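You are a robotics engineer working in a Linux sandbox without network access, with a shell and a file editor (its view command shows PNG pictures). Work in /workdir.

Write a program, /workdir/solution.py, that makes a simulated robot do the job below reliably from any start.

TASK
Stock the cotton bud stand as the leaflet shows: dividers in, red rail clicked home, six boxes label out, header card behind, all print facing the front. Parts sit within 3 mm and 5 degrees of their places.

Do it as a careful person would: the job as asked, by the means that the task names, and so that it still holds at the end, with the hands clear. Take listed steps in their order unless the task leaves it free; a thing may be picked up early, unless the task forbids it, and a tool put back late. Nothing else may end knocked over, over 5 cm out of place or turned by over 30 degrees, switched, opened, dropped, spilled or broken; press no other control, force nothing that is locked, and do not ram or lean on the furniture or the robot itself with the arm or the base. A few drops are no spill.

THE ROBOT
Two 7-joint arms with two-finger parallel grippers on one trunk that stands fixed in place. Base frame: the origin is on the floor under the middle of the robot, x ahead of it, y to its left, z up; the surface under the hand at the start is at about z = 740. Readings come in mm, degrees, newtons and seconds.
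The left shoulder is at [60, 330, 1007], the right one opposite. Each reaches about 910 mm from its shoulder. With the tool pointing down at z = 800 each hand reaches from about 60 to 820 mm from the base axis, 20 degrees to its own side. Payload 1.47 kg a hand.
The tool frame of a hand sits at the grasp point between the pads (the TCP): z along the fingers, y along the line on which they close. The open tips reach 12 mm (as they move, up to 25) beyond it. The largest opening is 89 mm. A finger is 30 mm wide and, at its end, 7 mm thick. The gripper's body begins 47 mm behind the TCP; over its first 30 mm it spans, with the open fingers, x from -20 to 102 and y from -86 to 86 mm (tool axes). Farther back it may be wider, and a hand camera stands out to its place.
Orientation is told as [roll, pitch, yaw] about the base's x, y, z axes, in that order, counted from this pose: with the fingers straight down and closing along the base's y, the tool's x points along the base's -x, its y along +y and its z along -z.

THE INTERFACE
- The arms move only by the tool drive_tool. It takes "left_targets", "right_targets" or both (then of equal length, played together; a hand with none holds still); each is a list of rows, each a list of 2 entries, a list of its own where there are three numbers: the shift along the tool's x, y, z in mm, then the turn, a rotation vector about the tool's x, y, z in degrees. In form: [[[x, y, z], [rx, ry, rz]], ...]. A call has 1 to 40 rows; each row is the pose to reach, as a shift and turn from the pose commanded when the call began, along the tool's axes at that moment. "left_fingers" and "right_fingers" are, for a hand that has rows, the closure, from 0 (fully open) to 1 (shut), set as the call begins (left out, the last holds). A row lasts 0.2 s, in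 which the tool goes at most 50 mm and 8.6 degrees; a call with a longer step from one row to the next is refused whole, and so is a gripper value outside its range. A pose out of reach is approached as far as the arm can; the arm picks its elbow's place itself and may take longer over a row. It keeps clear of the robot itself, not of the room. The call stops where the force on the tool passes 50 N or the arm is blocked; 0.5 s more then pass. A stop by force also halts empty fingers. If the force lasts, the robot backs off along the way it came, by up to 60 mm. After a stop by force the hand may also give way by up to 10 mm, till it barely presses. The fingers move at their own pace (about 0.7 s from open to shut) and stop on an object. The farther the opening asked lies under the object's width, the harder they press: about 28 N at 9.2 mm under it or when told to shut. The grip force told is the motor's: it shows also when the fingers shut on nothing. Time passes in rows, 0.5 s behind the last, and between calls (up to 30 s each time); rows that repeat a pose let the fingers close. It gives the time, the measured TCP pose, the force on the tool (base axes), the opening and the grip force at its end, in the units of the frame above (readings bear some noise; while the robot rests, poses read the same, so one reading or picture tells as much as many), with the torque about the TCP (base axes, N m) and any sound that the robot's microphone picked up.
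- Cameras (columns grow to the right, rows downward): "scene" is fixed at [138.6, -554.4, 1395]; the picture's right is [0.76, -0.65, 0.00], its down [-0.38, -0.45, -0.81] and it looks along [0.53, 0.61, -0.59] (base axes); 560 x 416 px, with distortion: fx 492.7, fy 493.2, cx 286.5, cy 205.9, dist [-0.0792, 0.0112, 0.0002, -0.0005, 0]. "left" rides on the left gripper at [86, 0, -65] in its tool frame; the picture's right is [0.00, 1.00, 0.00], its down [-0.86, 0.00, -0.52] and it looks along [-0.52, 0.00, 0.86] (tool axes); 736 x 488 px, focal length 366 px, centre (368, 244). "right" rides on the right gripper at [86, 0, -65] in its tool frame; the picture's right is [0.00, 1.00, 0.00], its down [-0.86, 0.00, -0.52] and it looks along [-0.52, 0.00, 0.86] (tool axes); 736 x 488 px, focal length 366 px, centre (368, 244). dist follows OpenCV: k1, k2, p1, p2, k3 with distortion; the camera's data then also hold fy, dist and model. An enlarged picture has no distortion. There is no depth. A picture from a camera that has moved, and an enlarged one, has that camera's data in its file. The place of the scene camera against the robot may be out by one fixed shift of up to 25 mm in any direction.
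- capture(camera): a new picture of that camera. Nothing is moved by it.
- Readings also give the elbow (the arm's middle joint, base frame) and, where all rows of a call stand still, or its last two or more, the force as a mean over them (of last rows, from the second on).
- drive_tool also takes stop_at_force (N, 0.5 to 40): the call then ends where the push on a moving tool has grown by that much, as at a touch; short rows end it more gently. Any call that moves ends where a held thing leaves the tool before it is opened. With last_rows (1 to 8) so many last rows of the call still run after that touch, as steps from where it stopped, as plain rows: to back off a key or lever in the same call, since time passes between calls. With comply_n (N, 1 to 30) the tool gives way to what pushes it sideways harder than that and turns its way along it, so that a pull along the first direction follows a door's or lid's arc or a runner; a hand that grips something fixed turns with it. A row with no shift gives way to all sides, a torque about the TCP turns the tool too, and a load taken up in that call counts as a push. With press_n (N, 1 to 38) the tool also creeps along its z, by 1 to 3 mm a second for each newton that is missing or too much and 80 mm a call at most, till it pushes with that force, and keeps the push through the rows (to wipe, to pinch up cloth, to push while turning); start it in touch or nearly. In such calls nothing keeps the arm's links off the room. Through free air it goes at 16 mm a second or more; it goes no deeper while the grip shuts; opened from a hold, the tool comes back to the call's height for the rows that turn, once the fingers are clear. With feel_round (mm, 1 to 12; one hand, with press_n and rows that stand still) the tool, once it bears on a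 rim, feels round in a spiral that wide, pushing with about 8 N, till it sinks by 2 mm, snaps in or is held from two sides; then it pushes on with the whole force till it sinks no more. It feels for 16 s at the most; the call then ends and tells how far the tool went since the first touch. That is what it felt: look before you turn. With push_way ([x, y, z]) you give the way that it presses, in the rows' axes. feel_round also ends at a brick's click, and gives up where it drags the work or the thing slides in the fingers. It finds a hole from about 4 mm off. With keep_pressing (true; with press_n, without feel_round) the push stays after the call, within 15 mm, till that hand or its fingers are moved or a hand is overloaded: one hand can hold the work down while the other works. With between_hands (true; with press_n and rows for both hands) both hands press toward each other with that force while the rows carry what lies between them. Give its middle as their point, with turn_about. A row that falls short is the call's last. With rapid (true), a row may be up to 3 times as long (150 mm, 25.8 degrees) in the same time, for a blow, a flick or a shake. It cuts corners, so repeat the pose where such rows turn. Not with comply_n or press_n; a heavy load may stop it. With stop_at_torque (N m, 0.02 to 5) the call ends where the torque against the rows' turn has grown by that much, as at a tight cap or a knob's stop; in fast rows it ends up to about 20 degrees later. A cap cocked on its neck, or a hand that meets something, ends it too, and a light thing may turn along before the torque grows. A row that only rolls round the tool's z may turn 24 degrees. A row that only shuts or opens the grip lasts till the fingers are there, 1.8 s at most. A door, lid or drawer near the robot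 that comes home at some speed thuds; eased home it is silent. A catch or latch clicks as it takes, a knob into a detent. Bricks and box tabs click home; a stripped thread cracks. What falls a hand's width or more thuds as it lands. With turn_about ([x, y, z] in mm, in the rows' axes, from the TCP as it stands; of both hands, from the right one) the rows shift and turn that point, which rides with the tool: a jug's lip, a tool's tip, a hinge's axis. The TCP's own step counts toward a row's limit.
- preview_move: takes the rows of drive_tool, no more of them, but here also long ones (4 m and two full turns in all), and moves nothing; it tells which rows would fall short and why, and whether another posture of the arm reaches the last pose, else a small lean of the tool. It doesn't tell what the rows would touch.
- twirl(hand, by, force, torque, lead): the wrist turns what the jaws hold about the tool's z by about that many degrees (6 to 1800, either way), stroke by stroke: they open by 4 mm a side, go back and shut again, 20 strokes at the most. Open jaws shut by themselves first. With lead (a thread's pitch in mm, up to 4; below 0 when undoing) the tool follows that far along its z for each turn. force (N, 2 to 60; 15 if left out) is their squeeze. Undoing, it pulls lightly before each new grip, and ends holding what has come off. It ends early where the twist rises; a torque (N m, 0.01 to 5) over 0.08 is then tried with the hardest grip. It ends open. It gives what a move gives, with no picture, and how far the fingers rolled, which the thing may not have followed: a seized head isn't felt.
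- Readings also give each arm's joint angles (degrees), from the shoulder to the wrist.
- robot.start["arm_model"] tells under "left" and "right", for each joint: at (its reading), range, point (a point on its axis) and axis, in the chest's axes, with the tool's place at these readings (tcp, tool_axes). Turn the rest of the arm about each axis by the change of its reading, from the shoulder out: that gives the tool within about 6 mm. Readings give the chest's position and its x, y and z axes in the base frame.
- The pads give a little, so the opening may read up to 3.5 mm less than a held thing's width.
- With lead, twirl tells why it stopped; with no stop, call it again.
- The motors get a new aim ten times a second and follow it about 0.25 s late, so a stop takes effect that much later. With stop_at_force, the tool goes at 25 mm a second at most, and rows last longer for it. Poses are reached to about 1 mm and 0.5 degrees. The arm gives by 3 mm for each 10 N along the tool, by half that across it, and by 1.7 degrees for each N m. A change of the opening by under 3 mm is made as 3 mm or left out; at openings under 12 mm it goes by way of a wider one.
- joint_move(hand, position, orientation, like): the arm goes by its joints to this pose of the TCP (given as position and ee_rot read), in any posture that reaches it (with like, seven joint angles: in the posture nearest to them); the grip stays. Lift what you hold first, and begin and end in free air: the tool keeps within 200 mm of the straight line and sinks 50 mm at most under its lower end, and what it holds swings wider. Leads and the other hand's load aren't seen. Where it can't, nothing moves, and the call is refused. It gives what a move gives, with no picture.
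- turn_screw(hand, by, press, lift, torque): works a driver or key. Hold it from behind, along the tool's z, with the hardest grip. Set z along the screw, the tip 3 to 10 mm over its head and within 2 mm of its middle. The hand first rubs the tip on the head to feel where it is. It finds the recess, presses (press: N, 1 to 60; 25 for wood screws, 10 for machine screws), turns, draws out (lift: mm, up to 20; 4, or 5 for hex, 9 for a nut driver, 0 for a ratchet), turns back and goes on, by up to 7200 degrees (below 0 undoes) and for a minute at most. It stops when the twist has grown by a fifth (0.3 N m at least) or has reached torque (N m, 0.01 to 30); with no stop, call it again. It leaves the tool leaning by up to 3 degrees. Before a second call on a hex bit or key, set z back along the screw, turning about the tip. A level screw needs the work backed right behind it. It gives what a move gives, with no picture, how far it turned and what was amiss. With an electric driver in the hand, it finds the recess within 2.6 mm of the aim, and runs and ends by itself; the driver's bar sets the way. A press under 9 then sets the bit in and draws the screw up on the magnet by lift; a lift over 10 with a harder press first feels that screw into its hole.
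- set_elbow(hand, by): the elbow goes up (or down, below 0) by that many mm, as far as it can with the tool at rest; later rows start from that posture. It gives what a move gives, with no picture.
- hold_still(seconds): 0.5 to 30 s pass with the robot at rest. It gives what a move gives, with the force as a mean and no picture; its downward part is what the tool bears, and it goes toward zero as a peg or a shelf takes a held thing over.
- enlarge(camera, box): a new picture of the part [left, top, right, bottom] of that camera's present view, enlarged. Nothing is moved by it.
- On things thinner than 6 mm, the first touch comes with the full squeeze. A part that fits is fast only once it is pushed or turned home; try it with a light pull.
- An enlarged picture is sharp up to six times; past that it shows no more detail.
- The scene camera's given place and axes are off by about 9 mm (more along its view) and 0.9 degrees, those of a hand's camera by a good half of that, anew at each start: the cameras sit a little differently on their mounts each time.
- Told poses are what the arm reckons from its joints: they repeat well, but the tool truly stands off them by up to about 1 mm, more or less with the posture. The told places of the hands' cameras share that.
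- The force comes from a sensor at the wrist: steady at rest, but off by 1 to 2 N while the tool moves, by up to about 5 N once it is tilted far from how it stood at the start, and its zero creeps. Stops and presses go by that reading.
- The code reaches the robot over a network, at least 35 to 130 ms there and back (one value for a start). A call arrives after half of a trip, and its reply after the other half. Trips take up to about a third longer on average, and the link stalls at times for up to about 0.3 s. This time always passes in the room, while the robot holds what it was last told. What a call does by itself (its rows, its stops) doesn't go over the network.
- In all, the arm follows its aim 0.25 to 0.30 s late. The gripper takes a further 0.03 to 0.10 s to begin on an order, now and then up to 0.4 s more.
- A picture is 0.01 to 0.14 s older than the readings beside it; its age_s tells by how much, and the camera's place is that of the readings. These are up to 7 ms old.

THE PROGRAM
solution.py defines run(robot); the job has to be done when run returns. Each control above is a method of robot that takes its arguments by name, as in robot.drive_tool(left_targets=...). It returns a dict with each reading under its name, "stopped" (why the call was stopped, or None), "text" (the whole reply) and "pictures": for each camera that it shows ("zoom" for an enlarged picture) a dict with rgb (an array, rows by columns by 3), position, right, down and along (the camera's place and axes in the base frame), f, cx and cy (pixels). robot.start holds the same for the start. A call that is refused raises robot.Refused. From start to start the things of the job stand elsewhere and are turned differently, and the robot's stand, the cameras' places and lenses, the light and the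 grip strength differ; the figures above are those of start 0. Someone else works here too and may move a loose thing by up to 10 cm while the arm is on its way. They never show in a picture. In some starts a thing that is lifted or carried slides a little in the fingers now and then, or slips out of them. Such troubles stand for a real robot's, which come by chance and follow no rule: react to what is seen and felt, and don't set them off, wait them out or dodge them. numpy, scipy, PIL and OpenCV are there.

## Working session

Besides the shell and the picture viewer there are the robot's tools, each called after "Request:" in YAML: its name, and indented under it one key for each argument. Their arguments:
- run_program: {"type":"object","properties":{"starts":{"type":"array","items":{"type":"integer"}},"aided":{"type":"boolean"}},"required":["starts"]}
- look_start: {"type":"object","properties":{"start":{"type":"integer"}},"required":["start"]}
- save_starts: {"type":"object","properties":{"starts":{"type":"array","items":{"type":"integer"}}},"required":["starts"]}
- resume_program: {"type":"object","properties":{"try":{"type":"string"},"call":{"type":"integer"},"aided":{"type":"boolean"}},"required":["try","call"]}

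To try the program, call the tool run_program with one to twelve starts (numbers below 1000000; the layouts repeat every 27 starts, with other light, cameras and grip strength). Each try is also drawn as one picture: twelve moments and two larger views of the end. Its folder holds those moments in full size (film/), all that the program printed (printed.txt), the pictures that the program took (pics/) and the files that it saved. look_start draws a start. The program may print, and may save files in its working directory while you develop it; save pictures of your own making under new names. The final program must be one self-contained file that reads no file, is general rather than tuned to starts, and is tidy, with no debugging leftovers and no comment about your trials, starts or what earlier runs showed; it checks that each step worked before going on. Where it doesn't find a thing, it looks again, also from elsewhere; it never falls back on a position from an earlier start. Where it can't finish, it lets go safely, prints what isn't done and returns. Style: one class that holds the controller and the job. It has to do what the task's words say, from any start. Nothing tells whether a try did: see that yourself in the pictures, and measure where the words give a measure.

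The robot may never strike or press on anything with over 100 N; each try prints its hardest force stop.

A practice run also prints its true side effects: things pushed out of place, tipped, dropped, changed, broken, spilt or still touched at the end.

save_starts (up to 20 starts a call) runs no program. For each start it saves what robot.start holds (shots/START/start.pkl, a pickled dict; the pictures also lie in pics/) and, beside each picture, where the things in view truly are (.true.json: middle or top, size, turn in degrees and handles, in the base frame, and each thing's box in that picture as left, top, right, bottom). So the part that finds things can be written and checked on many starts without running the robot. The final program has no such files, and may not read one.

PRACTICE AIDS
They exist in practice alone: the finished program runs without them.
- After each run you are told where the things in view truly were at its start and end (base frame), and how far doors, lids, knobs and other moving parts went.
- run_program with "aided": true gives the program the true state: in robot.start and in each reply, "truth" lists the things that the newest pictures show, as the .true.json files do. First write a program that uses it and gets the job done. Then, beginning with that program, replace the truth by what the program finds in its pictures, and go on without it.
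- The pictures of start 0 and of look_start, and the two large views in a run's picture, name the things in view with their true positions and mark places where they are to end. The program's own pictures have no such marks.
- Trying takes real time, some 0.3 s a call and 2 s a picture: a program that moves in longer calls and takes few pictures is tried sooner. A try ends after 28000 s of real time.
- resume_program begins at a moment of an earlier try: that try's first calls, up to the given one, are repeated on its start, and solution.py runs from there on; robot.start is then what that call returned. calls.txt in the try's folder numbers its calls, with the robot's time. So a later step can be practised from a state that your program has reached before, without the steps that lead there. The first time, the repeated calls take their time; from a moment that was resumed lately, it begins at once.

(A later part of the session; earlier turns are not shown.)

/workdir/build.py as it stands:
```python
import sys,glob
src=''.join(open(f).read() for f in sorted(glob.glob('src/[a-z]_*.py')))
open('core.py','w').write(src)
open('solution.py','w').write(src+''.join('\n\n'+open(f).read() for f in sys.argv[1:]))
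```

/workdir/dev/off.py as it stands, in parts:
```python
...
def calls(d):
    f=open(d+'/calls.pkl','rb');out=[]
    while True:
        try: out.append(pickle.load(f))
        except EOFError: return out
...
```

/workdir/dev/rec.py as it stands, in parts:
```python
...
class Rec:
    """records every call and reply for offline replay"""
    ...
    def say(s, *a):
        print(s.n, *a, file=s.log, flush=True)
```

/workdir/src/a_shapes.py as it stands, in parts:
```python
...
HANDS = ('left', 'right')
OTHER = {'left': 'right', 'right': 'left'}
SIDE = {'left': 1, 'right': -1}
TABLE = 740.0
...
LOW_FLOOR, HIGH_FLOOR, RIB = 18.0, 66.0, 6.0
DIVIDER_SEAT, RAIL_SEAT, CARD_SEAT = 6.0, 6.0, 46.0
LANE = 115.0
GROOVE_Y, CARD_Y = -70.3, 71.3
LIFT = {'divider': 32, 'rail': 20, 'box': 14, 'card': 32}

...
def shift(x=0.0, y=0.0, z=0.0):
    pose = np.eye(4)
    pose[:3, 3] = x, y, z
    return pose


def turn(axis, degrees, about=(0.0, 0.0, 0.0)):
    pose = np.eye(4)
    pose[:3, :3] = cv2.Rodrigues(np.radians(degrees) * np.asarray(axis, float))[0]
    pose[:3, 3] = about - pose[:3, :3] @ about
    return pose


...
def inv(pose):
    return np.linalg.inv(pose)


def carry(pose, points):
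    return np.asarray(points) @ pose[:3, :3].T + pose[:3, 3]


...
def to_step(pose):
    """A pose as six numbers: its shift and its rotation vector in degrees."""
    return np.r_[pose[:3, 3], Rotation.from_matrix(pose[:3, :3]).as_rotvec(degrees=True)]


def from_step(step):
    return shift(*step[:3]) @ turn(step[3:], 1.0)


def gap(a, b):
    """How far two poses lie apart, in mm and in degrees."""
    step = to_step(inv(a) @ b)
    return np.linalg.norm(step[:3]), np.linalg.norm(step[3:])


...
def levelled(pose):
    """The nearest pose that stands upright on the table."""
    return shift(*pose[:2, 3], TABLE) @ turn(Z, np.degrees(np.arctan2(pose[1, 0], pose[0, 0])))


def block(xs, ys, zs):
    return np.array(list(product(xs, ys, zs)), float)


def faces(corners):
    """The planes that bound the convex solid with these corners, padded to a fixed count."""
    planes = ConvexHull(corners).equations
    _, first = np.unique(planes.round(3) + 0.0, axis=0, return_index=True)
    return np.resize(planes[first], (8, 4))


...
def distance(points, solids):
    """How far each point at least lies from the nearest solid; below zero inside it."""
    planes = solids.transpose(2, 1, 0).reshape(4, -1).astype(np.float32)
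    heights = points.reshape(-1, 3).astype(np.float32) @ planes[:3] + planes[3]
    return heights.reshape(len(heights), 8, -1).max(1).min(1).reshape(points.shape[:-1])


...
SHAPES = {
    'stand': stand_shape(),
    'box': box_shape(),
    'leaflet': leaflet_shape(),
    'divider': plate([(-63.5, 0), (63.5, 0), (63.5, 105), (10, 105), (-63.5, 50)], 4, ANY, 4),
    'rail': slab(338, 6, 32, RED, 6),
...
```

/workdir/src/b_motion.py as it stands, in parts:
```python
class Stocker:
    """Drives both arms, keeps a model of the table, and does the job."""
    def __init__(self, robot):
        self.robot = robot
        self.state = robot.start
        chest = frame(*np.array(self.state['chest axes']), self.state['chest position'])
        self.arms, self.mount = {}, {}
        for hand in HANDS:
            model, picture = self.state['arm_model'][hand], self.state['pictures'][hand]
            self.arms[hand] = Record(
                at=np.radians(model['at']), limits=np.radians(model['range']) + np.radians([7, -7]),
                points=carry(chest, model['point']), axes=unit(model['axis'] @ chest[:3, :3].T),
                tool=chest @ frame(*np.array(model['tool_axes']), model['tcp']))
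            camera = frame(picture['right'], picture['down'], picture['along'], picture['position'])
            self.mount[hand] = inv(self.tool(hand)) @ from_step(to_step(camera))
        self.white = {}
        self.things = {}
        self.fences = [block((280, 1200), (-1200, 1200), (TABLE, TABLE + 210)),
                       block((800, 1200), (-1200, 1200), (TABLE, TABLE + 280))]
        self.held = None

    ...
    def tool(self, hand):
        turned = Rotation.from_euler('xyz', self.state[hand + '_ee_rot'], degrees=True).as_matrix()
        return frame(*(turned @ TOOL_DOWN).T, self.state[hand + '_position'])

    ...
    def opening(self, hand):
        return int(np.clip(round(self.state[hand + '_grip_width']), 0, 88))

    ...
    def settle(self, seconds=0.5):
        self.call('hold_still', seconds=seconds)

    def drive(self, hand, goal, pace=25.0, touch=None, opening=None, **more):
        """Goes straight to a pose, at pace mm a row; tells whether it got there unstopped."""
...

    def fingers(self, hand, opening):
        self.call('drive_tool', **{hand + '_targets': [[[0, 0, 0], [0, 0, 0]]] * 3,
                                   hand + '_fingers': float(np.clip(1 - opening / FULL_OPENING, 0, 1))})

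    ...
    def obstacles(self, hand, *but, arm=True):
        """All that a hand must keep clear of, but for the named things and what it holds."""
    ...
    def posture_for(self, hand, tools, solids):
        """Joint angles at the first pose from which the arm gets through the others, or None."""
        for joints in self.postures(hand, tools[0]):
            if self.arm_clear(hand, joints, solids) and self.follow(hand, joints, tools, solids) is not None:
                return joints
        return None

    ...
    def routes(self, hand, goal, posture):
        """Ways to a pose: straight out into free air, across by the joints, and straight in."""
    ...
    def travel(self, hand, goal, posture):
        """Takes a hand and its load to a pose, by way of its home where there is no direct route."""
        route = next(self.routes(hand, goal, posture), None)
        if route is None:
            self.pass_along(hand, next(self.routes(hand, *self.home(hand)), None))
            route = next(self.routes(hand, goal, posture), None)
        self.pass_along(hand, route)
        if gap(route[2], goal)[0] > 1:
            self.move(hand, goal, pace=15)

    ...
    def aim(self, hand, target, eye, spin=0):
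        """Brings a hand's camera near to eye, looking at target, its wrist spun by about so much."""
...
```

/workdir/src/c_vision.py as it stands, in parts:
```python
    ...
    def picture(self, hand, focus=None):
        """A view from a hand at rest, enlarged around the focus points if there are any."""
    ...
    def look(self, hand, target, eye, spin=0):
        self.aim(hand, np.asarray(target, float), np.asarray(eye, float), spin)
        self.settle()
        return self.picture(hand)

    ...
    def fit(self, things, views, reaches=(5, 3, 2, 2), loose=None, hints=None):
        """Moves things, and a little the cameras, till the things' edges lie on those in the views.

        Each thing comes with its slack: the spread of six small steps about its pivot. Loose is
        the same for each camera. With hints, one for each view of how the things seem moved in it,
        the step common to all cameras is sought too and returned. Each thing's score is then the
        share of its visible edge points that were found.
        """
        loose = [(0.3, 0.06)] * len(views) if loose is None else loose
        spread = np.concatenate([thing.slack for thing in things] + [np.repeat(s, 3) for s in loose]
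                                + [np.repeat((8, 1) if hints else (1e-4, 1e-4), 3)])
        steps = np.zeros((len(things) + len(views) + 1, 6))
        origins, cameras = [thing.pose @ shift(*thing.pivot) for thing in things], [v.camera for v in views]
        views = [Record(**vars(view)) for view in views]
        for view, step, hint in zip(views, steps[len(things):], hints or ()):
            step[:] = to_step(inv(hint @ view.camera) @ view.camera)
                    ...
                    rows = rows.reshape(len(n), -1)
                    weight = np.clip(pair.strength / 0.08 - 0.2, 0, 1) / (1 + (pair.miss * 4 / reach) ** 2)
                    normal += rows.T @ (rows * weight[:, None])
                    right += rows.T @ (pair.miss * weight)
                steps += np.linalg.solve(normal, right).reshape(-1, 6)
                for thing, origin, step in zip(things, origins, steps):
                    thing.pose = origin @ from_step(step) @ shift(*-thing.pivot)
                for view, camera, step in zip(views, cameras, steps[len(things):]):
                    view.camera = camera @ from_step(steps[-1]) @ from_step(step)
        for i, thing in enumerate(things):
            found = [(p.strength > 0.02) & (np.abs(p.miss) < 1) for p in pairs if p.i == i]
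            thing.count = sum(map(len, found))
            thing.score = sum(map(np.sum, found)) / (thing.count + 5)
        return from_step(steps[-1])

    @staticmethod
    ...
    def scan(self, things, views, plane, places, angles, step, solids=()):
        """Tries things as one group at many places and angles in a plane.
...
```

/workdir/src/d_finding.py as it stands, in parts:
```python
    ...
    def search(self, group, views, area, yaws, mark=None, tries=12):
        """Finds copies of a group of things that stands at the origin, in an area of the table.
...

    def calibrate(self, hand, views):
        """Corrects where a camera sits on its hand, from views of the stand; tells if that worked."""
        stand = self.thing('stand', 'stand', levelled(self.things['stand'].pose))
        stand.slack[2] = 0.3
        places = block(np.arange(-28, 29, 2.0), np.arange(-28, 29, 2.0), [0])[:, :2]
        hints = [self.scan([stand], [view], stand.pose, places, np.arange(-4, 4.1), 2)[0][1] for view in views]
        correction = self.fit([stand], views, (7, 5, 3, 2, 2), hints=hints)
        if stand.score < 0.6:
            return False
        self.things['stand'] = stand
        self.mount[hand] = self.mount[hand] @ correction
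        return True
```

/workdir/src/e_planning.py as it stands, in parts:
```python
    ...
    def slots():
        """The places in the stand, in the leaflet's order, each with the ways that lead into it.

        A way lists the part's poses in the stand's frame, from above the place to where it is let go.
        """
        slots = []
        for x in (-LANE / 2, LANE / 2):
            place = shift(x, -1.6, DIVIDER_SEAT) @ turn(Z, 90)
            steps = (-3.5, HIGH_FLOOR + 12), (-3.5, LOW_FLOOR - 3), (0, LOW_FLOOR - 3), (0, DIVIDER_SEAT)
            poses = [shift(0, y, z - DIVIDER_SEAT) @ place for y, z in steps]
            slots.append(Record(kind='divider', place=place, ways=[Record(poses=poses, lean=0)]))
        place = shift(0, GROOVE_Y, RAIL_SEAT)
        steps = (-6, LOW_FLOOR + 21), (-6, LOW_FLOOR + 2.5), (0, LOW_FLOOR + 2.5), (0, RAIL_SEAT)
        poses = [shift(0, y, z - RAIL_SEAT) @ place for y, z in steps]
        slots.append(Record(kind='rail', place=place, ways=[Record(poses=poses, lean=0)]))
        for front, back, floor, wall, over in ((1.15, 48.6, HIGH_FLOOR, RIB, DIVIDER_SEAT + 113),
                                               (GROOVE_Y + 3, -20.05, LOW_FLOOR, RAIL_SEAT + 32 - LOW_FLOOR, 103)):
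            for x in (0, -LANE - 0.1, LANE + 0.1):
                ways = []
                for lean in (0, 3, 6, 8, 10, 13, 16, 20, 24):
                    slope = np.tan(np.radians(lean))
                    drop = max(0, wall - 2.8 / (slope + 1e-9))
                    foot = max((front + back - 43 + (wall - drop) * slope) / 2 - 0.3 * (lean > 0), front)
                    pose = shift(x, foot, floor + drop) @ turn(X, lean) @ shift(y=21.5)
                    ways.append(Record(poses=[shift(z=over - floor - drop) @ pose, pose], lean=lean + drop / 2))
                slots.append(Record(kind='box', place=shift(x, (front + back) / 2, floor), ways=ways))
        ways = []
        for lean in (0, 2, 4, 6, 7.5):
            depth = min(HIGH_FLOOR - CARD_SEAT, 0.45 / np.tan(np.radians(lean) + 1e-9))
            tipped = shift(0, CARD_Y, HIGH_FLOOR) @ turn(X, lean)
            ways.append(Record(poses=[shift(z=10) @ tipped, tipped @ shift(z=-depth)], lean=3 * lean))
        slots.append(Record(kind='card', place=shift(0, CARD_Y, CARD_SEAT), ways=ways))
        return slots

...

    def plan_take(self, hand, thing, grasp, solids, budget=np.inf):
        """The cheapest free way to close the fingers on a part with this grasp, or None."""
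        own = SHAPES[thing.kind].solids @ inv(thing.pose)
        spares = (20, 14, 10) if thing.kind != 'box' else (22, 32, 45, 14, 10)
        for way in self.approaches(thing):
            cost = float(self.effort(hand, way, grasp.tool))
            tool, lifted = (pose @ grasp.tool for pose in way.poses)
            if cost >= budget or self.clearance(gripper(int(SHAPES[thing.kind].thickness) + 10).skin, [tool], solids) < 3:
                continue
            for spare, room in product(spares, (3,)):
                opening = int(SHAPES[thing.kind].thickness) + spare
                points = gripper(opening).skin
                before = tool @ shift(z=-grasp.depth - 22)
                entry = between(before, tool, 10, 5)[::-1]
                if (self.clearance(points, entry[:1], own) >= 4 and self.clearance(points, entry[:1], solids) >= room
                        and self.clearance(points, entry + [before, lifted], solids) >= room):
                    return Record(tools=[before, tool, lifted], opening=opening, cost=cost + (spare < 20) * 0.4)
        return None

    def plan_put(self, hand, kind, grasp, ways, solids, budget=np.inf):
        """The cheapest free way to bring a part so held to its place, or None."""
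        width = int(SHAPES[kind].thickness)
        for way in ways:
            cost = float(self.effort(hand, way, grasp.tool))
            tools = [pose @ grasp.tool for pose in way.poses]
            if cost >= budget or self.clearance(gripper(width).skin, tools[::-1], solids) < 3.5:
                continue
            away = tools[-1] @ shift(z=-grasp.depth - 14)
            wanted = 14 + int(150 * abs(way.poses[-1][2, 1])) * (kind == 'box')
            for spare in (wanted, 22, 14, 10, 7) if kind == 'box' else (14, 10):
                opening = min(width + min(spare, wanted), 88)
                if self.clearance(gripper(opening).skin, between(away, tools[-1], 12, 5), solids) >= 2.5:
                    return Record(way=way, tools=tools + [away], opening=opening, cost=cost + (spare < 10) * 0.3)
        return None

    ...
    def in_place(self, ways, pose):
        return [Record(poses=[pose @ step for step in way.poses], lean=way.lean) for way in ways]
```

```bash
cd /workdir && python - <<'E'
import re
p='src/c_vision.py';s=open(p).read()
s=s.replace("""        the step common to all cameras is sought too and returned. Each thing's score is then the
        share of its visible edge points that were found.
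""","""        a step common to all cameras is sought too. Gives the views with their cameras moved. Each
        thing's score is then the share of its visible edge points that were found.
""")
s=s.replace("""                    view.camera = camera @ from_step(steps[-1]) @ from_step(step)
""","""                    view.common = from_step(steps[-1])
                    view.camera = camera @ view.common @ from_step(step)
""")
s=s.replace("        return from_step(steps[-1])\n","        return views\n")
open(p,'w').write(s)
p='src/d_finding.py';s=open(p).read()
s=s[:s.index("    def calibrate")]+'''    def refine(self, group, views, span=9, twist=4):
        """Copies of things that stand together, moved by up to span mm to where the views show them."""
        step = max(1.5, span / 25)
        around = self.solids(name for name, known in self.things.items()
                             if not known.lost and all(name != thing.name for thing in group))
        move = self.scan(group, views, levelled(group[0].pose), grid(span, step),
                         np.linspace(-twist, twist, 9 if twist < 10 else 25), step, around)[0][1]
        copies = [Record(**dict(vars(thing), pose=move @ thing.pose)) for thing in group]
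        self.fit(copies, views, (7, 5, 3, 2, 2))
        return copies

    def calibrate(self, hand, views):
        """Corrects where a camera sits on its hand, from views of the stand; tells if that worked."""
        stand = self.thing('stand', 'stand', levelled(self.things['stand'].pose))
        stand.slack[2] = 0.3
        hints = [self.scan([stand], [view], stand.pose, grid(28, 2), np.arange(-4, 4.1), 2)[0][1]
                 for view in views]
        correction = self.fit([stand], views, (7, 5, 3, 2, 2), hints=hints)[0].common
        if stand.score < 0.8:
            return False
        self.things['stand'] = stand
        self.mount[hand] = self.mount[hand] @ correction
        return True

    def overview(self, round_):
        """Views of the whole table from both hands, from other places in each round."""
        views = []
        for hand, (ahead, aside, back) in product(HANDS, ((650, 190, (150, -60)), (640, 450, (80, 50)))):
            target = np.array([ahead, aside * SIDE[hand], TABLE])
            eye = target + (-back[0] - 70 * (round_ % 3), (60 * (round_ % 2) - back[1]) * SIDE[hand], 500)
            views.append(self.look(hand, target, eye))
        return views

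    def find_stand(self, views):
        found = self.search([self.thing('stand', 'stand', np.eye(4))], views, ((500, 860), (-200, 300)),
                            np.arange(-125, -54, 2.5), tries=4)
        if not found or found[0][0].score < 0.66:
            raise RuntimeError('the stand is not to be seen')
        self.move_stand(found[0][0].pose)

    def move_stand(self, pose):
        """Notes a new pose of the stand, and of all that is in it."""
        stand = self.things.setdefault('stand', self.thing('stand', 'stand', pose))
        for thing in self.things.values():
            if thing.placed:
                thing.pose = pose @ inv(stand.pose) @ thing.pose
        stand.pose = pose

    def calibrate_hands(self):
        middle = carry(self.things['stand'].pose, (0, 0, 40))
        for hand in HANDS:
            places = (-110, (-110, 60, 260)), (-35, (-40, -20, 290)), (35, (-160, 120, 230)), (110, (-80, 20, 270))
            if hand not in self.calibrated:
                views = [self.look(hand, middle, middle + np.multiply(eye, (1, SIDE[hand], 1)), spin)
                         for spin, eye in places]
                if not self.calibrate(hand, views):
                    raise RuntimeError(f'the {hand} camera does not show the stand well')
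                self.calibrated.append(hand)
                self.watch(hand)

    def watch(self, hand):
        """Puts a hand beside the stand, out of the other one's way, with the stand in its view."""
        middle = carry(self.things['stand'].pose, (0, 0, 50))
        self.aim(hand, middle, middle + (-250, 310 * SIDE[hand], 290))

    def find_parts(self, views):
        """Finds the leaflet, the rests and the parts that are not yet in the stand."""
        def new(kind, pose=np.eye(4), name=None):
            return self.thing(name or kind, kind, pose)

        area = (360, 960), (-560, 740)
        self.things = {name: thing for name, thing in self.things.items() if thing.placed or name == 'stand'}
        x, y = self.things['stand'].pose[:2, 3]
        self.things['leaflet'] = self.search([new('leaflet')], views, ((x + 150, x + 350), (y - 50, y + 150)),
                                             np.arange(-110, -69, 4), tries=3)[0][0]
        count = sum(thing.kind == 'box' for thing in self.things.values())
        for box, in self.search([new('box', shift(-20))], views, area, np.arange(0, 360, 12), (76, 4), 30):
            others = [thing for thing in self.things.values() if thing.kind in ('box', 'stand')]
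            if box.score > 0.8 and count < 6 and distance(carry(box.pose, 40 * Z), np.vstack(
                    self.solids(thing.name for thing in others))) > 15:
                count += 1
                box.name = f'box {count}'
                self.things[box.name] = box
        for kind, name, pose, yaws, mark in (
                ('rail', 'rail', shift(z=5), np.arange(-180, 0, 2), (20, 8)),
                ('card', 'card', shift(0, 20.5, 6), np.arange(0, 360, 4), (30, 35)),
                ('divider', 'right divider', shift(z=6), np.arange(0, 360, 5), (30, 15))):
            rest, part = self.search([new(kind + ' rest'), new(kind, pose, name)], views, area, yaws, mark)[0]
            part.rest = rest.name
            self.things.update({rest.name: rest, part.name: part})
        copies = [self.refine([new('divider', self.things['card rest'].pose @ shift(0, -20.5, 6) @ turn(Z, yaw),
                                   'left divider')], views, 3, 1)[0] for yaw in (0, 180)]
        part = self.things['left divider'] = max(copies, key=lambda copy: copy.score)
        part.rest = 'card rest'
        left, right = self.things['card rest'].pose[1, 3] + 140, self.things['divider rest'].pose[1, 3] - 75
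        self.fences = [block((280, 1200), (left, 1200), (TABLE, TABLE + 140)),
                       block((280, 1200), (-1200, right), (TABLE, TABLE + 110))]

    def take_stock(self, round_=0):
        views = self.overview(round_)
        self.find_stand(views)
        self.calibrate_hands()
        for view in views:
            view.camera = view.tool @ self.mount[view.hand]
        self.find_parts(views)
'''
open(p,'w').write(s)
p='src/a_shapes.py';s=open(p).read()
s=s.replace('''def faces(corners):''','''def grid(span, step):
    steps = np.arange(-round(span / step), round(span / step) + 1) * step
    return np.array(list(product(steps, steps)), float)


def faces(corners):''')
open(p,'w').write(s)
p='src/b_motion.py';s=open(p).read()
s=s.replace("        self.white = {}\n","        self.white = {}\n        self.calibrated = []\n")
s=s.replace('''        route = next(self.routes(hand, goal, posture), None)
        if route is None:
            self.pass_along''','''        if max(gap(self.tool(hand), goal)) < 2:
            return
        route = next(self.routes(hand, goal, posture), None)
        if route is None:
            self.pass_along''')
s=s.replace('''    def fingers(self''','''    def align(self, hand, goal):
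        """Makes a short move, and then makes up for what the arm has missed."""
        for _ in range(3):
            self.move(hand, goal, pace=4)
            mm, degrees = gap(self.tool(hand), goal)
            if mm < 0.2 and degrees < 0.1:
                break

    def fingers(self''')
open(p,'w').write(s)
E
cat > src/f_job.py <<'E'

    # ---- Taking and putting ----

    def group(self, thing):
        """A part with its rest and with what else stands in that."""
        return [thing] + [other for other in self.things.values() if other is not thing and thing.rest
                          and not other.placed and thing.rest in (other.name, other.rest)]

    def grab(self, plan):
        """Goes to a part, makes sure of where it is, and closes the fingers on it."""
        hand, thing = plan.hand, self.things[plan.name]
        self.fingers(hand, plan.take.opening)
        self.travel(hand, plan.take.tools[0], plan.take.posture)
        self.settle()
        copies = self.refine(self.group(thing), [self.picture(hand)])
        self.note('close look', *copies)
        if copies[0].score < 0.6:
            raise RuntimeError(f'the {thing.name} is not where it was')
        for copy in copies:
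            if copy.score > 0.6:
                self.things[copy.name].pose = copy.pose
        take = self.plan_take(hand, thing, plan.grasp, self.obstacles(hand, thing.name), room=1.5)
        if take is None:
            raise RuntimeError(f'the way to the {thing.name} is not free')
        self.move(hand, take.tools[0], pace=8, opening=take.opening)
        self.move(hand, take.tools[1], pace=4, touch=4)
        thickness = SHAPES[thing.kind].thickness
        self.fingers(hand, thickness - 4 if thing.kind == 'box' else 0)
        if not -4 < self.state[hand + '_grip_width'] - thickness < 2 or self.opening(hand) < 2:
            self.fingers(hand, take.opening)
            self.move(hand, take.tools[0], pace=8)
            raise RuntimeError(f'the fingers did not close on the {thing.name}')
        self.held = Record(hand=hand, name=thing.name, grip=inv(plan.grasp.tool), depth=plan.grasp.depth)
        thing.placed = False
        return take

    def let_go(self, opening):
        hand, depth = self.held.hand, self.held.depth
        self.held = None
        self.fingers(hand, opening)
        self.move(hand, self.tool(hand) @ shift(z=-depth - 14), pace=5)

    def tip_card(self):
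        """Makes room for the hand beside the card: raised in its slot and leant away, it stays so."""
        card, divider = self.things['card'], self.things['left divider']
        away = -np.sign(carry(inv(card.pose), divider.pose[:3, 3])[1])

        def poses():
            raised = card.pose @ shift(z=24 - TIP_DEPTH)
            upright = levelled(raised) @ shift(z=raised[2, 3] - TABLE)
            return [raised, upright @ turn(X, -away * TIP_LEAN, TIP_DEPTH / 2 * Z)]

        plan = self.plan('left', 'card', [Record(poses=poses(), lean=0)])
        if plan is None:
            raise RuntimeError('the card is out of reach')
        self.grab(plan)
        for pose in poses():
            self.move('left', pose @ plan.grasp.tool, pace=3)
        self.let_go(16)
        self.settle()
        card.slack[2:4] = 4, 4
        for copy in self.refine(self.group(card), [self.picture('left')], 6, 2):
            self.note('tipped', copy)
            self.things[copy.name].pose = copy.pose

    def measure(self, place):
        """Finds the stand and the held part anew, both as the hand that holds it reckons."""
        hand, part = self.held.hand, self.things[self.held.name]
        self.settle()
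        own = self.picture(hand)
        stand = self.thing('stand', 'stand', levelled(self.things['stand'].pose))
        stand, = self.refine([stand], [own], 5, 2)
        self.note('stand', stand)
        if stand.score < 0.6:
            raise RuntimeError('the stand is not where it was')
        self.move_stand(stand.pose)
        corners = SHAPES[part.kind].bodies[0]
        focus = np.vstack([carry(part.pose, corners), carry(stand.pose @ place, corners * (1.3, 1, 0))])
        side = self.picture(OTHER[hand], focus)
        fixed = Record(**dict(vars(stand), slack=np.full(6, 1e-3)))
        side, = self.fit([fixed], [side], (10, 7, 5, 3, 2), [(2, 0.3)])
        self.note('side', fixed)
        held = Record(**vars(part))
        held.pivot, held.slack = inv(self.held.grip)[:3, 3], np.array([5, 0.3, 5, 0.2, 4, 0.2])
        plane = held.pose @ shift(*held.pivot) @ turn(X, 90)
        around = self.solids(name for name in self.things if name != part.name)
        held.pose = self.scan([held], [own, side], plane, grid(12, 1), np.arange(-12, 12.1), 1, around)[0][1] @ held.pose
        stand.slack = np.array([1, 1, 0.5, 0.15, 0.15, 0.5])
        self.fit([stand, held], [own, side], (5, 3, 2, 2), [(1e-3, 1e-3), (1, 0.15)])
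        self.note('measured', stand, held, to_step(inv(part.pose) @ held.pose))
        if held.score < 0.5:
            raise RuntimeError(f'the {part.name} is not to be seen in the hand')
        self.move_stand(stand.pose)
        part.pose, self.held.grip = held.pose, inv(self.tool(hand)) @ held.pose

    def insert(self, slot):
        """Brings the held part over its place, and feels it in."""
        hand, part = self.held.hand, self.things[self.held.name]
        for offset in (0, 0, 0.4, -0.4, 0.8, -0.8):
            grasp = Record(tool=inv(self.held.grip), depth=self.held.depth)
            solids = self.obstacles(hand, part.name, arm=False)
            put = self.plan_put(hand, part.kind, grasp, self.in_place(slot.ways, self.things['stand'].pose), solids, room=1)
            posture = put and self.posture_for(hand, put.tools, solids)
            if posture is None:
                raise RuntimeError(f'the {part.name} cannot be brought to its place as it is held')
            if gap(self.tool(hand), put.tools[0])[0] > 25:
                self.travel(hand, put.tools[0], posture)
            before = self.things['stand'].pose
            self.measure(slot.place)
            tools = [self.things['stand'].pose @ inv(before) @ pose @ shift(y=offset) @ inv(self.held.grip)
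                     for pose in put.way.poses]
            self.align(hand, tools[0])
            tools[-1] = shift(z=-3) @ tools[-1]
            all(self.drive(hand, tool, pace=1.2, touch=4) for tool in tools[1:])
            left = to_step(inv(self.things['stand'].pose @ slot.place) @ part.pose)
            self.note('stopped', left, self.force(hand))
            if left[2] < 9:
                break
            self.move(hand, shift(z=tools[0][2, 3] - self.tool(hand)[2, 3]) @ self.tool(hand), pace=5)
        else:
            raise RuntimeError(f'the {part.name} does not go in')
        if part.kind == 'rail':
            for force in (10, 10, 10, 10):
                self.drive(hand, shift(z=-8) @ self.tool(hand), pace=0.5, touch=force)
                self.note('press', to_step(inv(self.things['stand'].pose @ slot.place) @ part.pose), self.force(hand), self.state['text'][-200:])
        self.let_go(put.opening)
        part.placed, part.pose = True, self.things['stand'].pose @ slot.place

    def choose(self, slot):
        """The cheapest plan to fill a slot."""
        ways, best = self.in_place(slot.ways, self.things['stand'].pose), None
        for thing, hand in product(self.things.values(), HANDS):
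            if thing.kind == slot.kind and not thing.placed:
                best = self.plan(hand, thing.name, ways, best.cost if best else 12) or best
        return best

    def fill(self, slot):
        plan = self.choose(slot)
        if plan is None and slot.kind == 'divider':
            self.watch('right')
            self.tip_card()
            plan = self.choose(slot)
        if plan is None:
            raise RuntimeError(f'no {slot.kind} can be reached')
        self.note('plan', plan.name, plan.hand, plan.cost, plan.grasp.depth, to_step(plan.grasp.tool))
        self.watch(OTHER[plan.hand])
        take = self.grab(plan)
        self.move(plan.hand, take.tools[2], pace=5)
        self.things[plan.name].rest = None
        self.insert(slot)

    def note(self, *things):
        pass
E
python - <<'E'
p='/workdir/src/e_planning.py';s=open(p).read()
s=s.replace("for x in (-LANE / 2, LANE / 2):","for x in (LANE / 2, -LANE / 2):")
s=s.replace("def plan_take(self, hand, thing, grasp, solids, budget=np.inf):","def plan_take(self, hand, thing, grasp, solids, budget=np.inf, room=3.0):")
s=s.replace("[tool], solids) < 3:","[tool], solids) < room:")
s=s.replace("for spare, room in product(spares, (3,)):","for spare in spares:")
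s=s.replace("def plan_put(self, hand, kind, grasp, ways, solids, budget=np.inf):","def plan_put(self, hand, kind, grasp, ways, solids, budget=np.inf, room=3.0):")
s=s.replace("solids) < 3.5:","solids) < room + 0.5:").replace("solids) >= 2.5:","solids) >= room - 0.5:")
a=s.index("        ways = []\n        for lean in (0, 2, 4, 6, 7.5)");b=s.index("        return slots")
s=s[:a]+"""        place = shift(0, CARD_Y, CARD_SEAT)
        poses = [shift(z=HIGH_FLOOR + 10 - CARD_SEAT) @ place, place]
        slots.append(Record(kind='card', place=place, ways=[Record(poses=poses, lean=0)]))
"""+s[b:]
open(p,'w').write(s)
p='/workdir/src/a_shapes.py';s=open(p).read()
s=s.replace("LIFT = {","TIP_DEPTH, TIP_LEAN = 6.0, 10.0\nLIFT = {")
open(p,'w').write(s)
E
cat > dev/try1.py <<'E'
def desc(t):
    if isinstance(t, Record) and hasattr(t, 'pose'):
        p = t.pose; e = Rotation.from_matrix(p[:3, :3]).as_euler('xyz', degrees=True)
        return f'[{t.name} {p[:3,3].round(1)} {e.round(1)} s={t.score:.2f} n={t.count}]'
    return round(t, 2) if isinstance(t, float) else t
def snap(s, r):
    pickle.dump({k: v for k, v in vars(s).items() if k not in ('robot', 'note', 'state')}, open(f'snap{r.n}.pkl', 'wb'))
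def run(robot):
    r = Rec(robot); s = Stocker(r)
    s.note = lambda *a: r.say('#', *map(desc, a))
    try:
        s.take_stock()
        for t in s.things.values(): s.note(t)
        for slot in s.slots():
            snap(s, r)
            s.fill(slot)
    except Exception: print(traceback.format_exc()[-700:]); snap(s, r)
    print('cpu', time.process_time(), 'calls', r.n)
E
python build.py dev/rec.py dev/try1.py && python -c "import solution"
```

```text
(no output)
```

Request:
run_program:
  starts: [0]
  aided: true

```text
start 0: the program ran to its end; ended at 123 s after 59 calls; force stops 0; side effects: bs divider1 is still touched; picture: runs/012_start0/film.png
truly, at the start (base frame, mm): cotton bud stand middle [636.0, 111.0, 780.0], turned -93.0 degrees; lane divider middle [631.0, 505.0, 798.0], turned -17.0 degrees; lane divider middle [619.0, -329.0, 798.0], turned -3.0 degrees; header card middle [643.0, 544.0, 841.0], turned -17.0 degrees; new bud box middle [482.0, 357.0, 778.0], turned -167.0 degrees; new bud box middle [593.0, 369.0, 778.0], turned 103.0 degrees; new bud box middle [668.0, 378.0, 778.0], turned -84.0 degrees; new bud box middle [518.0, -187.0, 778.0], turned -27.0 degrees; new bud box middle [630.0, -175.0, 778.0], turned 98.0 degrees; new bud box middle [814.0, -159.0, 778.0], turned -120.0 degrees; price rail middle [463.0, 114.0, 761.0], turned -82.0 degrees; rail rest middle [463.0, 114.0, 747.0], turned -82.0 degrees
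truly, at the end (base frame, mm): cotton bud stand middle [636.0, 111.0, 780.0], turned -93.0 degrees; lane divider middle [548.0, -328.0, 930.0], turned -2.0 degrees; header card middle [643.0, 544.0, 841.0], turned -17.0 degrees; new bud box middle [482.0, 357.0, 778.0], turned -167.0 degrees; new bud box middle [593.0, 369.0, 778.0], turned 103.0 degrees; new bud box middle [668.0, 378.0, 778.0], turned -84.0 degrees; new bud box middle [518.0, -187.0, 778.0], turned -27.0 degrees; new bud box middle [630.0, -175.0, 778.0], turned 98.0 degrees; new bud box middle [814.0, -159.0, 778.0], turned -120.0 degrees; price rail middle [463.0, 114.0, 761.0], turned -82.0 degrees; almond tester middle [520.0, -435.0, 792.0], turned -10.0 degrees; wild fig tester middle [605.0, -425.0, 792.0], turned -78.0 degrees; divider rest middle [619.0, -328.0, 755.0], turned -2.0 degrees; olive leaf tester middle [690.0, -435.0, 792.0], turned -110.0 degrees; almond ticket middle [480.0, -585.0, 771.0], turned -90.0 degrees; rail rest middle [463.0, 114.0, 747.0], turned -82.0 degrees
ut.tools[0], posture)
    ~~~~~~~~~~~^^^^^^^^^^^^^^^^^^^^^^^^^^^^^
  File "solution.py", line 544, in travel
    self.pass_along(hand, route)
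    ~~~~~~~~~~~~~~~^^^^^^^^^^^^^
  File "solution.py", line 557, in pass_along
    self.call('joint_move', hand=hand, position=pose[:3, 3].tolist(),
    ~~~~~~~~~^^^^^^^^^^^^^^^^^^^^^^^^^^^^^^^^^^^^^^^^^^^^^^^^^^^^^^^^
              orientation=angles.tolist(), like=np.degrees(joints).tolist())
              ^^^^^^^^^^^^^^^^^^^^^^^^^^^^^^^^^^^^^^^^^^^^^^^^^^^^^^^^^^^^^^
  File "solution.py", line 354, in call
    raise RuntimeError(f'{control} was refused: {refusal}') from None
RuntimeError: joint_move was refused: it found no way there; nothing moved

cpu 89.81831822 calls 59
```

```bash
cd /workdir; cut -c1-260 runs/012_start0/log.txt | tail -48
```

```text
29   joint_move left t 46.1 [488.5, 308.7, 1033.9] [-5.7, 48.5, 95.9] q [-22, -9, 1, 126, 50, 78, -120] F [0.1, -0.2, 0.2] w 88.7 0.3  
30   joint_move left t 47.6 [394.4, 377.5, 1030.6] [45.3, 67.1, -174.2] q [-50, -36, 0, 161, 76, 83, -108] F [0.1, -0.3, 0.9] w 88.7 0.1  
31   joint_move right t 51.2 [576.0, 22.9, 1061.2] [20.2, 22.2, -45.7] q [26, 18, -1, 86, 30, 66, -114] F [0.2, -0.4, 0.1] w 88.7 0.0  
32   hold_still 
33   capture right
34   joint_move right t 54.9 [580.8, 78.4, 1025.4] [8.2, 25.5, -109.8] q [37, 18, -1, 94, 11, 43, -38] F [0.2, -0.1, 0.1] w 88.7 0.1  
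35   hold_still 
36   capture right
37   joint_move right t 58.5 [467.7, 4.2, 1013.0] [-12.7, 55.1, -166.1] q [-16, -18, 56, 150, -1, -15, 27] F [0.0, -0.3, -0.4] w 88.7 0.1  
38   hold_still 
39   capture right
40   joint_move right t 61.6 [489.1, 112.0, 1056.6] [-24.9, 28.4, 171.3] q [20, 4, 28, 114, -18, 28, 63] F [0.3, -0.4, -0.3] w 88.7 0.0  
41   joint_move right t 63.3 [528.0, 121.2, 1058.7] [-10.3, 34.2, 143.8] q [54, 25, 0, 77, -36, 70, 98] F [0.3, 0.1, -0.7] w 88.7 0.0  
42   hold_still 
43   capture right
44   joint_move right t 67.5 [432.1, 62.9, 1041.0] [-17.8, 4.4, -170.3] q [37, 2, 5, 107, 15, 58, 25] F [-0.3, -0.2, 0.4] w 88.7 0.0  
45   joint_move right t 69.8 [409.0, -4.5, 1071.6] [-45.6, 34.4, -158.7] q [27, -22, 2, 137, 66, 47, -48] F [-0.6, -0.5, -0.3] w 88.7 0.1  
46   joint_move right t 72.1 [413.4, -160.6, 1023.7] [-27.1, 73.9, -161.5] q [11, -45, 4, 168, 117, 36, -120] F [0.1, -0.7, -0.5] w 88.7 0.1  
46 # [stand [636.4 110.5 740. ] [  0.1   0.  -92.6] s=1.00 n=2968]
46 # [leaflet [874.1 201.1 740.2] [ -0.1   0.  -85.7] s=0.87 n=173]
46 # [box 1 [668.1 377.5 740.1] [ -0.   -0.  -83.7] s=0.98 n=311]
46 # [box 2 [ 813.8 -159.2  740.2] [   0.    -0.  -120.1] s=0.98 n=402]
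46 # [box 3 [481.6 357.3 740.1] [  -0.     0.  -167.4] s=0.96 n=268]
46 # [box 4 [ 629.8 -175.5  740.2] [ 0.  -0.  97.9] s=0.93 n=402]
46 # [box 5 [593.2 368.8 740. ] [  0.    0.  102.5] s=0.93 n=271]
46 # [box 6 [ 517.2 -187.7  740.3] [ -0.  -0. -27.] s=0.92 n=303]
46 # [rail rest [462.1 113.9 740. ] [ -0.   -0.  -82.3] s=0.89 n=342]
46 # [rail [461.2 123.3 744.8] [  0.4   0.  -82.3] s=0.94 n=321]
46 # [card rest [637.  523.9 739.8] [  0.    0.  -17.4] s=0.72 n=158]
46 # [card [644.2 546.6 745.7] [  1.3  -0.  -17.4] s=0.95 n=146]
46 # [divider rest [ 618.8 -329.   739.9] [-0.  -0.  -2.5] s=0.79 n=260]
46 # [right divider [ 618.7 -329.   745.8] [-0.1 -0.  -2.5] s=0.95 n=212]
46 # [left divider [631.  504.9 746. ] [  0.    0.  -17.3] s=0.96 n=209]
46 # plan right divider right 0.79 26 [  0.04   0.    96.11   0.   180.     0.  ]
47   joint_move left t 103.2 [400.4, 371.3, 984.3] [55.1, 69.3, -165.0] q [-48, -25, -1, 164, 81, 82, -121] F [-0.1, -0.3, 1.0] w 88.7 0.0  
48   drive_tool right t 104.9 [413.7, -160.4, 1023.7] [-27.2, 73.9, -161.6] q [11, -45, 4, 168, 116, 36, -120] F [0.1, -0.6, -0.4] w 23.5 0.1  
49   joint_move right t 107.1 [610.8, -306.1, 1022.5] [-49.9, 7.8, 94.5] q [4, 2, 7, 113, 145, -19, -58] F [0.4, 0.0, -0.1] w 23.5 0.1  
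50   joint_move right t 109.3 [589.0, -329.1, 890.7] [0.0, 0.1, -2.7] q [-7, 50, 17, 58, 167, -74, 10] F [0.0, -0.1, -0.3] w 23.5 0.0  
51   drive_tool right t 110.3 [618.1, -329.0, 889.3] [0.0, 0.1, -2.5] q [-6, 65, 26, 32, 157, -86, 10] F [0.1, 0.3, 0.5] w 23.5 0.0  
52   hold_still 
53   capture right
53 # close look [right divider [ 619.1 -327.9  745.8] [ 0.4 -0.  -2.1] s=0.82 n=103] [divider rest [ 618.6 -328.9  739.9] [-0.   0.  -2.6] s=0.93 n=69]
54   drive_tool right t 112.8 [618.9, -328.6, 889.4] [0.4, -0.2, -2.0] q [-6, 64, 26, 33, 157, -85, 10] F [-0.4, 0.3, -0.1] w 23.5 0.0  
55   drive_tool right t 115.9 [619.4, -328.5, 842.1] [0.3, -0.3, -2.0] q [-8, 63, 26, 43, 157, -77, 12] F [-0.3, 0.0, 0.1] w 23.5 0.0  
56   drive_tool right t 117.8 [619.3, -328.7, 842.1] [0.6, 0.1, -2.0] q [-8, 64, 26, 42, 157, -78, 11] F [0.1, 0.0, 0.0] w 4.1 25.7  
57   drive_tool right t 120.0 [619.2, -328.8, 874.1] [0.0, 0.0, -2.0] q [-6, 64, 27, 36, 156, -83, 11] F [0.3, 0.1, -0.7] w 4.1 25.7  
58   drive_tool right t 123.1 [548.9, -328.4, 973.8] [0.0, 0.0, -2.0] q [-16, 38, 30, 67, 162, -80, 14] F [0.2, 0.0, -0.7] w 4.1 26.0  
59 REFUSED joint_move it found no way there; nothing moved
```

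```bash
cd /workdir && python - <<'E'
from dev.off import *
C=calls('runs/012_start0')
print(C[0]['arm_model']['right']['range'])
print(C[-1][:2]);print(C[50][1]);print(C[50][2]['text']);print(C[51][2]['text']);print(C[56][2]['text'])
E
cut -c1-200 runs/012_start0/log.txt | head -30 | grep joint_move
```

```text
[[-175.0, 175.0], [-116.0, 118.0], [-175.0, 175.0], [-3.0, 181.0], [-175.0, 175.0], [-95.0, 178.0], [-175.0, 175.0]]
('joint_move', {'hand': 'right', 'position': [828.8456994191022, -288.16447670221453, 1137.4011873203492], 'orientation': [-71.20568484137196, 13.220773703531375, 92.17360638622075], 'like': [1.3670429812846498, 35.8223960442105, 19.17888512955025, 63.56930264903253, 108.30248000164798, -22.9356131651731, -38.64146222413072]})
{'hand': 'right', 'position': [588.7548243973209, -328.8594094740013, 889.885088171834], 'orientation': [-0.07759374777602984, -0.0010080629408398389, -2.530219264939647], 'like': [-6.551101885974354, 49.169586061379306, 15.171090831088714, 58.50674290855845, 168.0, -73.67334629359365, 9.475966890228802]}
time_s: 109.3
left_position: [400.4, 371.5, 984.4]
left_ee_rot: [55.2, 69.3, -165.0]
left_wrist_force: [0.1, -0.1, 0.8]
left_ft_torque: [0.08, 0.06, 0.07]
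left_grip_width: 88.7
left_grip_force: 0.1
left_joint angles: [-48.2, -25.4, -1.1, 163.8, 81.1, 81.7, -120.6]
left_elbow: [7.0, 271.9, 1294.0]
right_position: [589.0, -329.1, 890.7]
right_ee_rot: [0.0, 0.1, -2.7]
right_wrist_force: [0.0, -0.1, -0.3]
right_ft_torque: [0.01, 0.0, 0.0]
right_grip_width: 23.5
right_grip_force: 0.0
right_joint angles: [-7.3, 49.5, 16.8, 58.2, 166.8, -74.1, 10.2]
right_elbow: [315.0, -346.9, 1158.9]
chest position: [0.0, -0.2, 1006.9]
chest axes: [[1.0, 0.0, 0.0], [0.0, 1.0, 0.0], [0.0, 0.0, 1.0]]
time_s: 110.3
left_position: [400.2, 371.4, 984.5]
left_ee_rot: [55.2, 69.3, -165.0]
left_wrist_force: [0.1, -0.3, 0.9]
left_ft_torque: [0.09, 0.07, 0.09]
left_grip_width: 88.7
left_grip_force: 0.0
left_joint angles: [-48.2, -25.4, -1.1, 163.8, 81.1, 81.7, -120.6]
left_elbow: [7.0, 271.9, 1294.0]
right_position: [618.1, -329.0, 889.3]
right_ee_rot: [0.0, 0.1, -2.5]
right_wrist_force: [0.1, 0.3, 0.5]
right_ft_torque: [-0.04, 0.02, 0.01]
right_grip_width: 23.5
right_grip_force: 0.0
right_joint angles: [-5.5, 64.9, 25.6, 31.7, 157.0, -86.2, 10.1]
right_elbow: [345.9, -334.9, 1088.0]
right joints allow a turn about the tool's z of: [170.0, -200.0]
chest position: [-0.1, -0.2, 1006.9]
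chest axes: [[1.0, -0.0001, 0.0001], [0.0001, 1.0, 0.0], [-0.0001, 0.0, 1.0]]
time_s: 117.8
left_position: [400.3, 371.4, 984.4]
left_ee_rot: [55.2, 69.3, -165.0]
left_wrist_force: [0.1, -0.4, 0.9]
left_mean force: [0.09, -0.37, 0.85]
left_ft_torque: [0.1, 0.07, 0.1]
left_grip_width: 88.7
left_grip_force: 0.0
left_joint angles: [-48.2, -25.4, -1.1, 163.8, 81.1, 81.7, -120.6]
left_elbow: [7.0, 273.0, 1294.0]
right_position: [619.3, -328.7, 842.1]
right_ee_rot: [0.6, 0.1, -2.0]
right_wrist_force: [0.1, 0.0, 0.0]
right_mean force: [-0.06, 0.0, 0.09]
right_ft_torque: [-0.01, 0.03, -0.01]
right_grip_width: 4.1
right_grip_force: 25.7
right_joint angles: [-7.8, 64.1, 25.9, 41.7, 156.9, -77.7, 11.3]
right_elbow: [345.1, -345.9, 1091.9]
right joints allow a turn about the tool's z of: [170.0, -200.0]
chest position: [0.0, -0.2, 1006.9]
chest axes: [[1.0, 0.0, 0.0], [0.0, 1.0, 0.0], [0.0, 0.0, 1.0]]
1   joint_move left t 2.1 [445.1, 198.5, 1087.1] [-20.8, 12.8, 78.3] q [41, -34, -22, 134, -4, 55, -77] F [0.0, -0.3, 0.4] w 88.7 0.1  
2   joint_move left t 4.3 [483.3, 251.0, 1134.4] [3.0, 43.7, 166.9] q [8, -39, 0, 143, 11, 34, -13] F [-0.1, -0.2, 0.5] w 88.7 0.0  
5   joint_move left t 7.2 [528.7, 397.8, 1137.8] [-3.7, 36.3, -167.4] q [-6, -26, 0, 129, -12, 42, 14] F [0.1, 0.0, 0.3] w 88.7 0.1  
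8   joint_move right t 11.9 [480.7, -250.9, 1132.9] [-2.9, 43.9, -166.5] q [9, -40, 0, 144, 11, 33, -12] F [0.3, -0.1, -0.3] w 88.7 0.1  
11   joint_move right t 14.6 [527.7, -397.6, 1136.3] [3.9, 36.3, 167.5] q [-6, -26, 0, 129, -12, 42, 15] F [0.3, 0.0, -0.6] w 88.7 0.0  
14   joint_move left t 26.8 [563.6, 107.2, 1014.5] [15.5, 9.9, -68.0] q [31, 12, 0, 96, -19, 71, 148] F [-0.1, 0.2, 0.2] w 88.7 0.0  
17   joint_move left t 30.4 [555.3, 79.9, 1019.2] [-1.3, 33.7, -161.9] q [30, 2, 6, 115, -37, 50, 75] F [0.1, 0.0, 0.3] w 88.7 0.2  
20   joint_move left t 34.5 [496.0, 165.1, 1001.3] [8.3, 17.8, 155.8] q [14, -13, 2, 131, 15, 47, -18] F [0.0, 0.0, 0.3] w 88.7 0.0  
21   joint_move left t 37.2 [489.4, 239.0, 1044.8] [-19.2, 53.0, 107.1] q [-1, -29, -1, 147, 68, 43, -111] F [-0.1, -0.2, 0.2] w 88.7 0.0  
25   joint_move left t 41.1 [554.0, 174.0, 1043.2] [-25.5, 35.6, 68.3] q [3, -4, 0, 120, 49, 58, -124] F [-0.1, 0.2, 0.5] w 88.7 0.0  
26   joint_move left t 42.6 [603.2, 161.1, 1012.9] [-13.9, 19.1, 44.7] q [6, 17, 2, 90, 24, 74, -131] F [-0.2, 0.2, 0.4] w 88.7 0.0  
29   joint_move left t 46.1 [488.5, 308.7, 1033.9] [-5.7, 48.5, 95.9] q [-22, -9, 1, 126, 50, 78, -120] F [0.1, -0.2, 0.2] w 88.7 0.3  
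30   joint_move left t 47.6 [394.4, 377.5, 1030.6] [45.3, 67.1, -174.2] q [-50, -36, 0, 161, 76, 83, -108] F [0.1, -0.3, 0.9] w 88.7 0.1  
```

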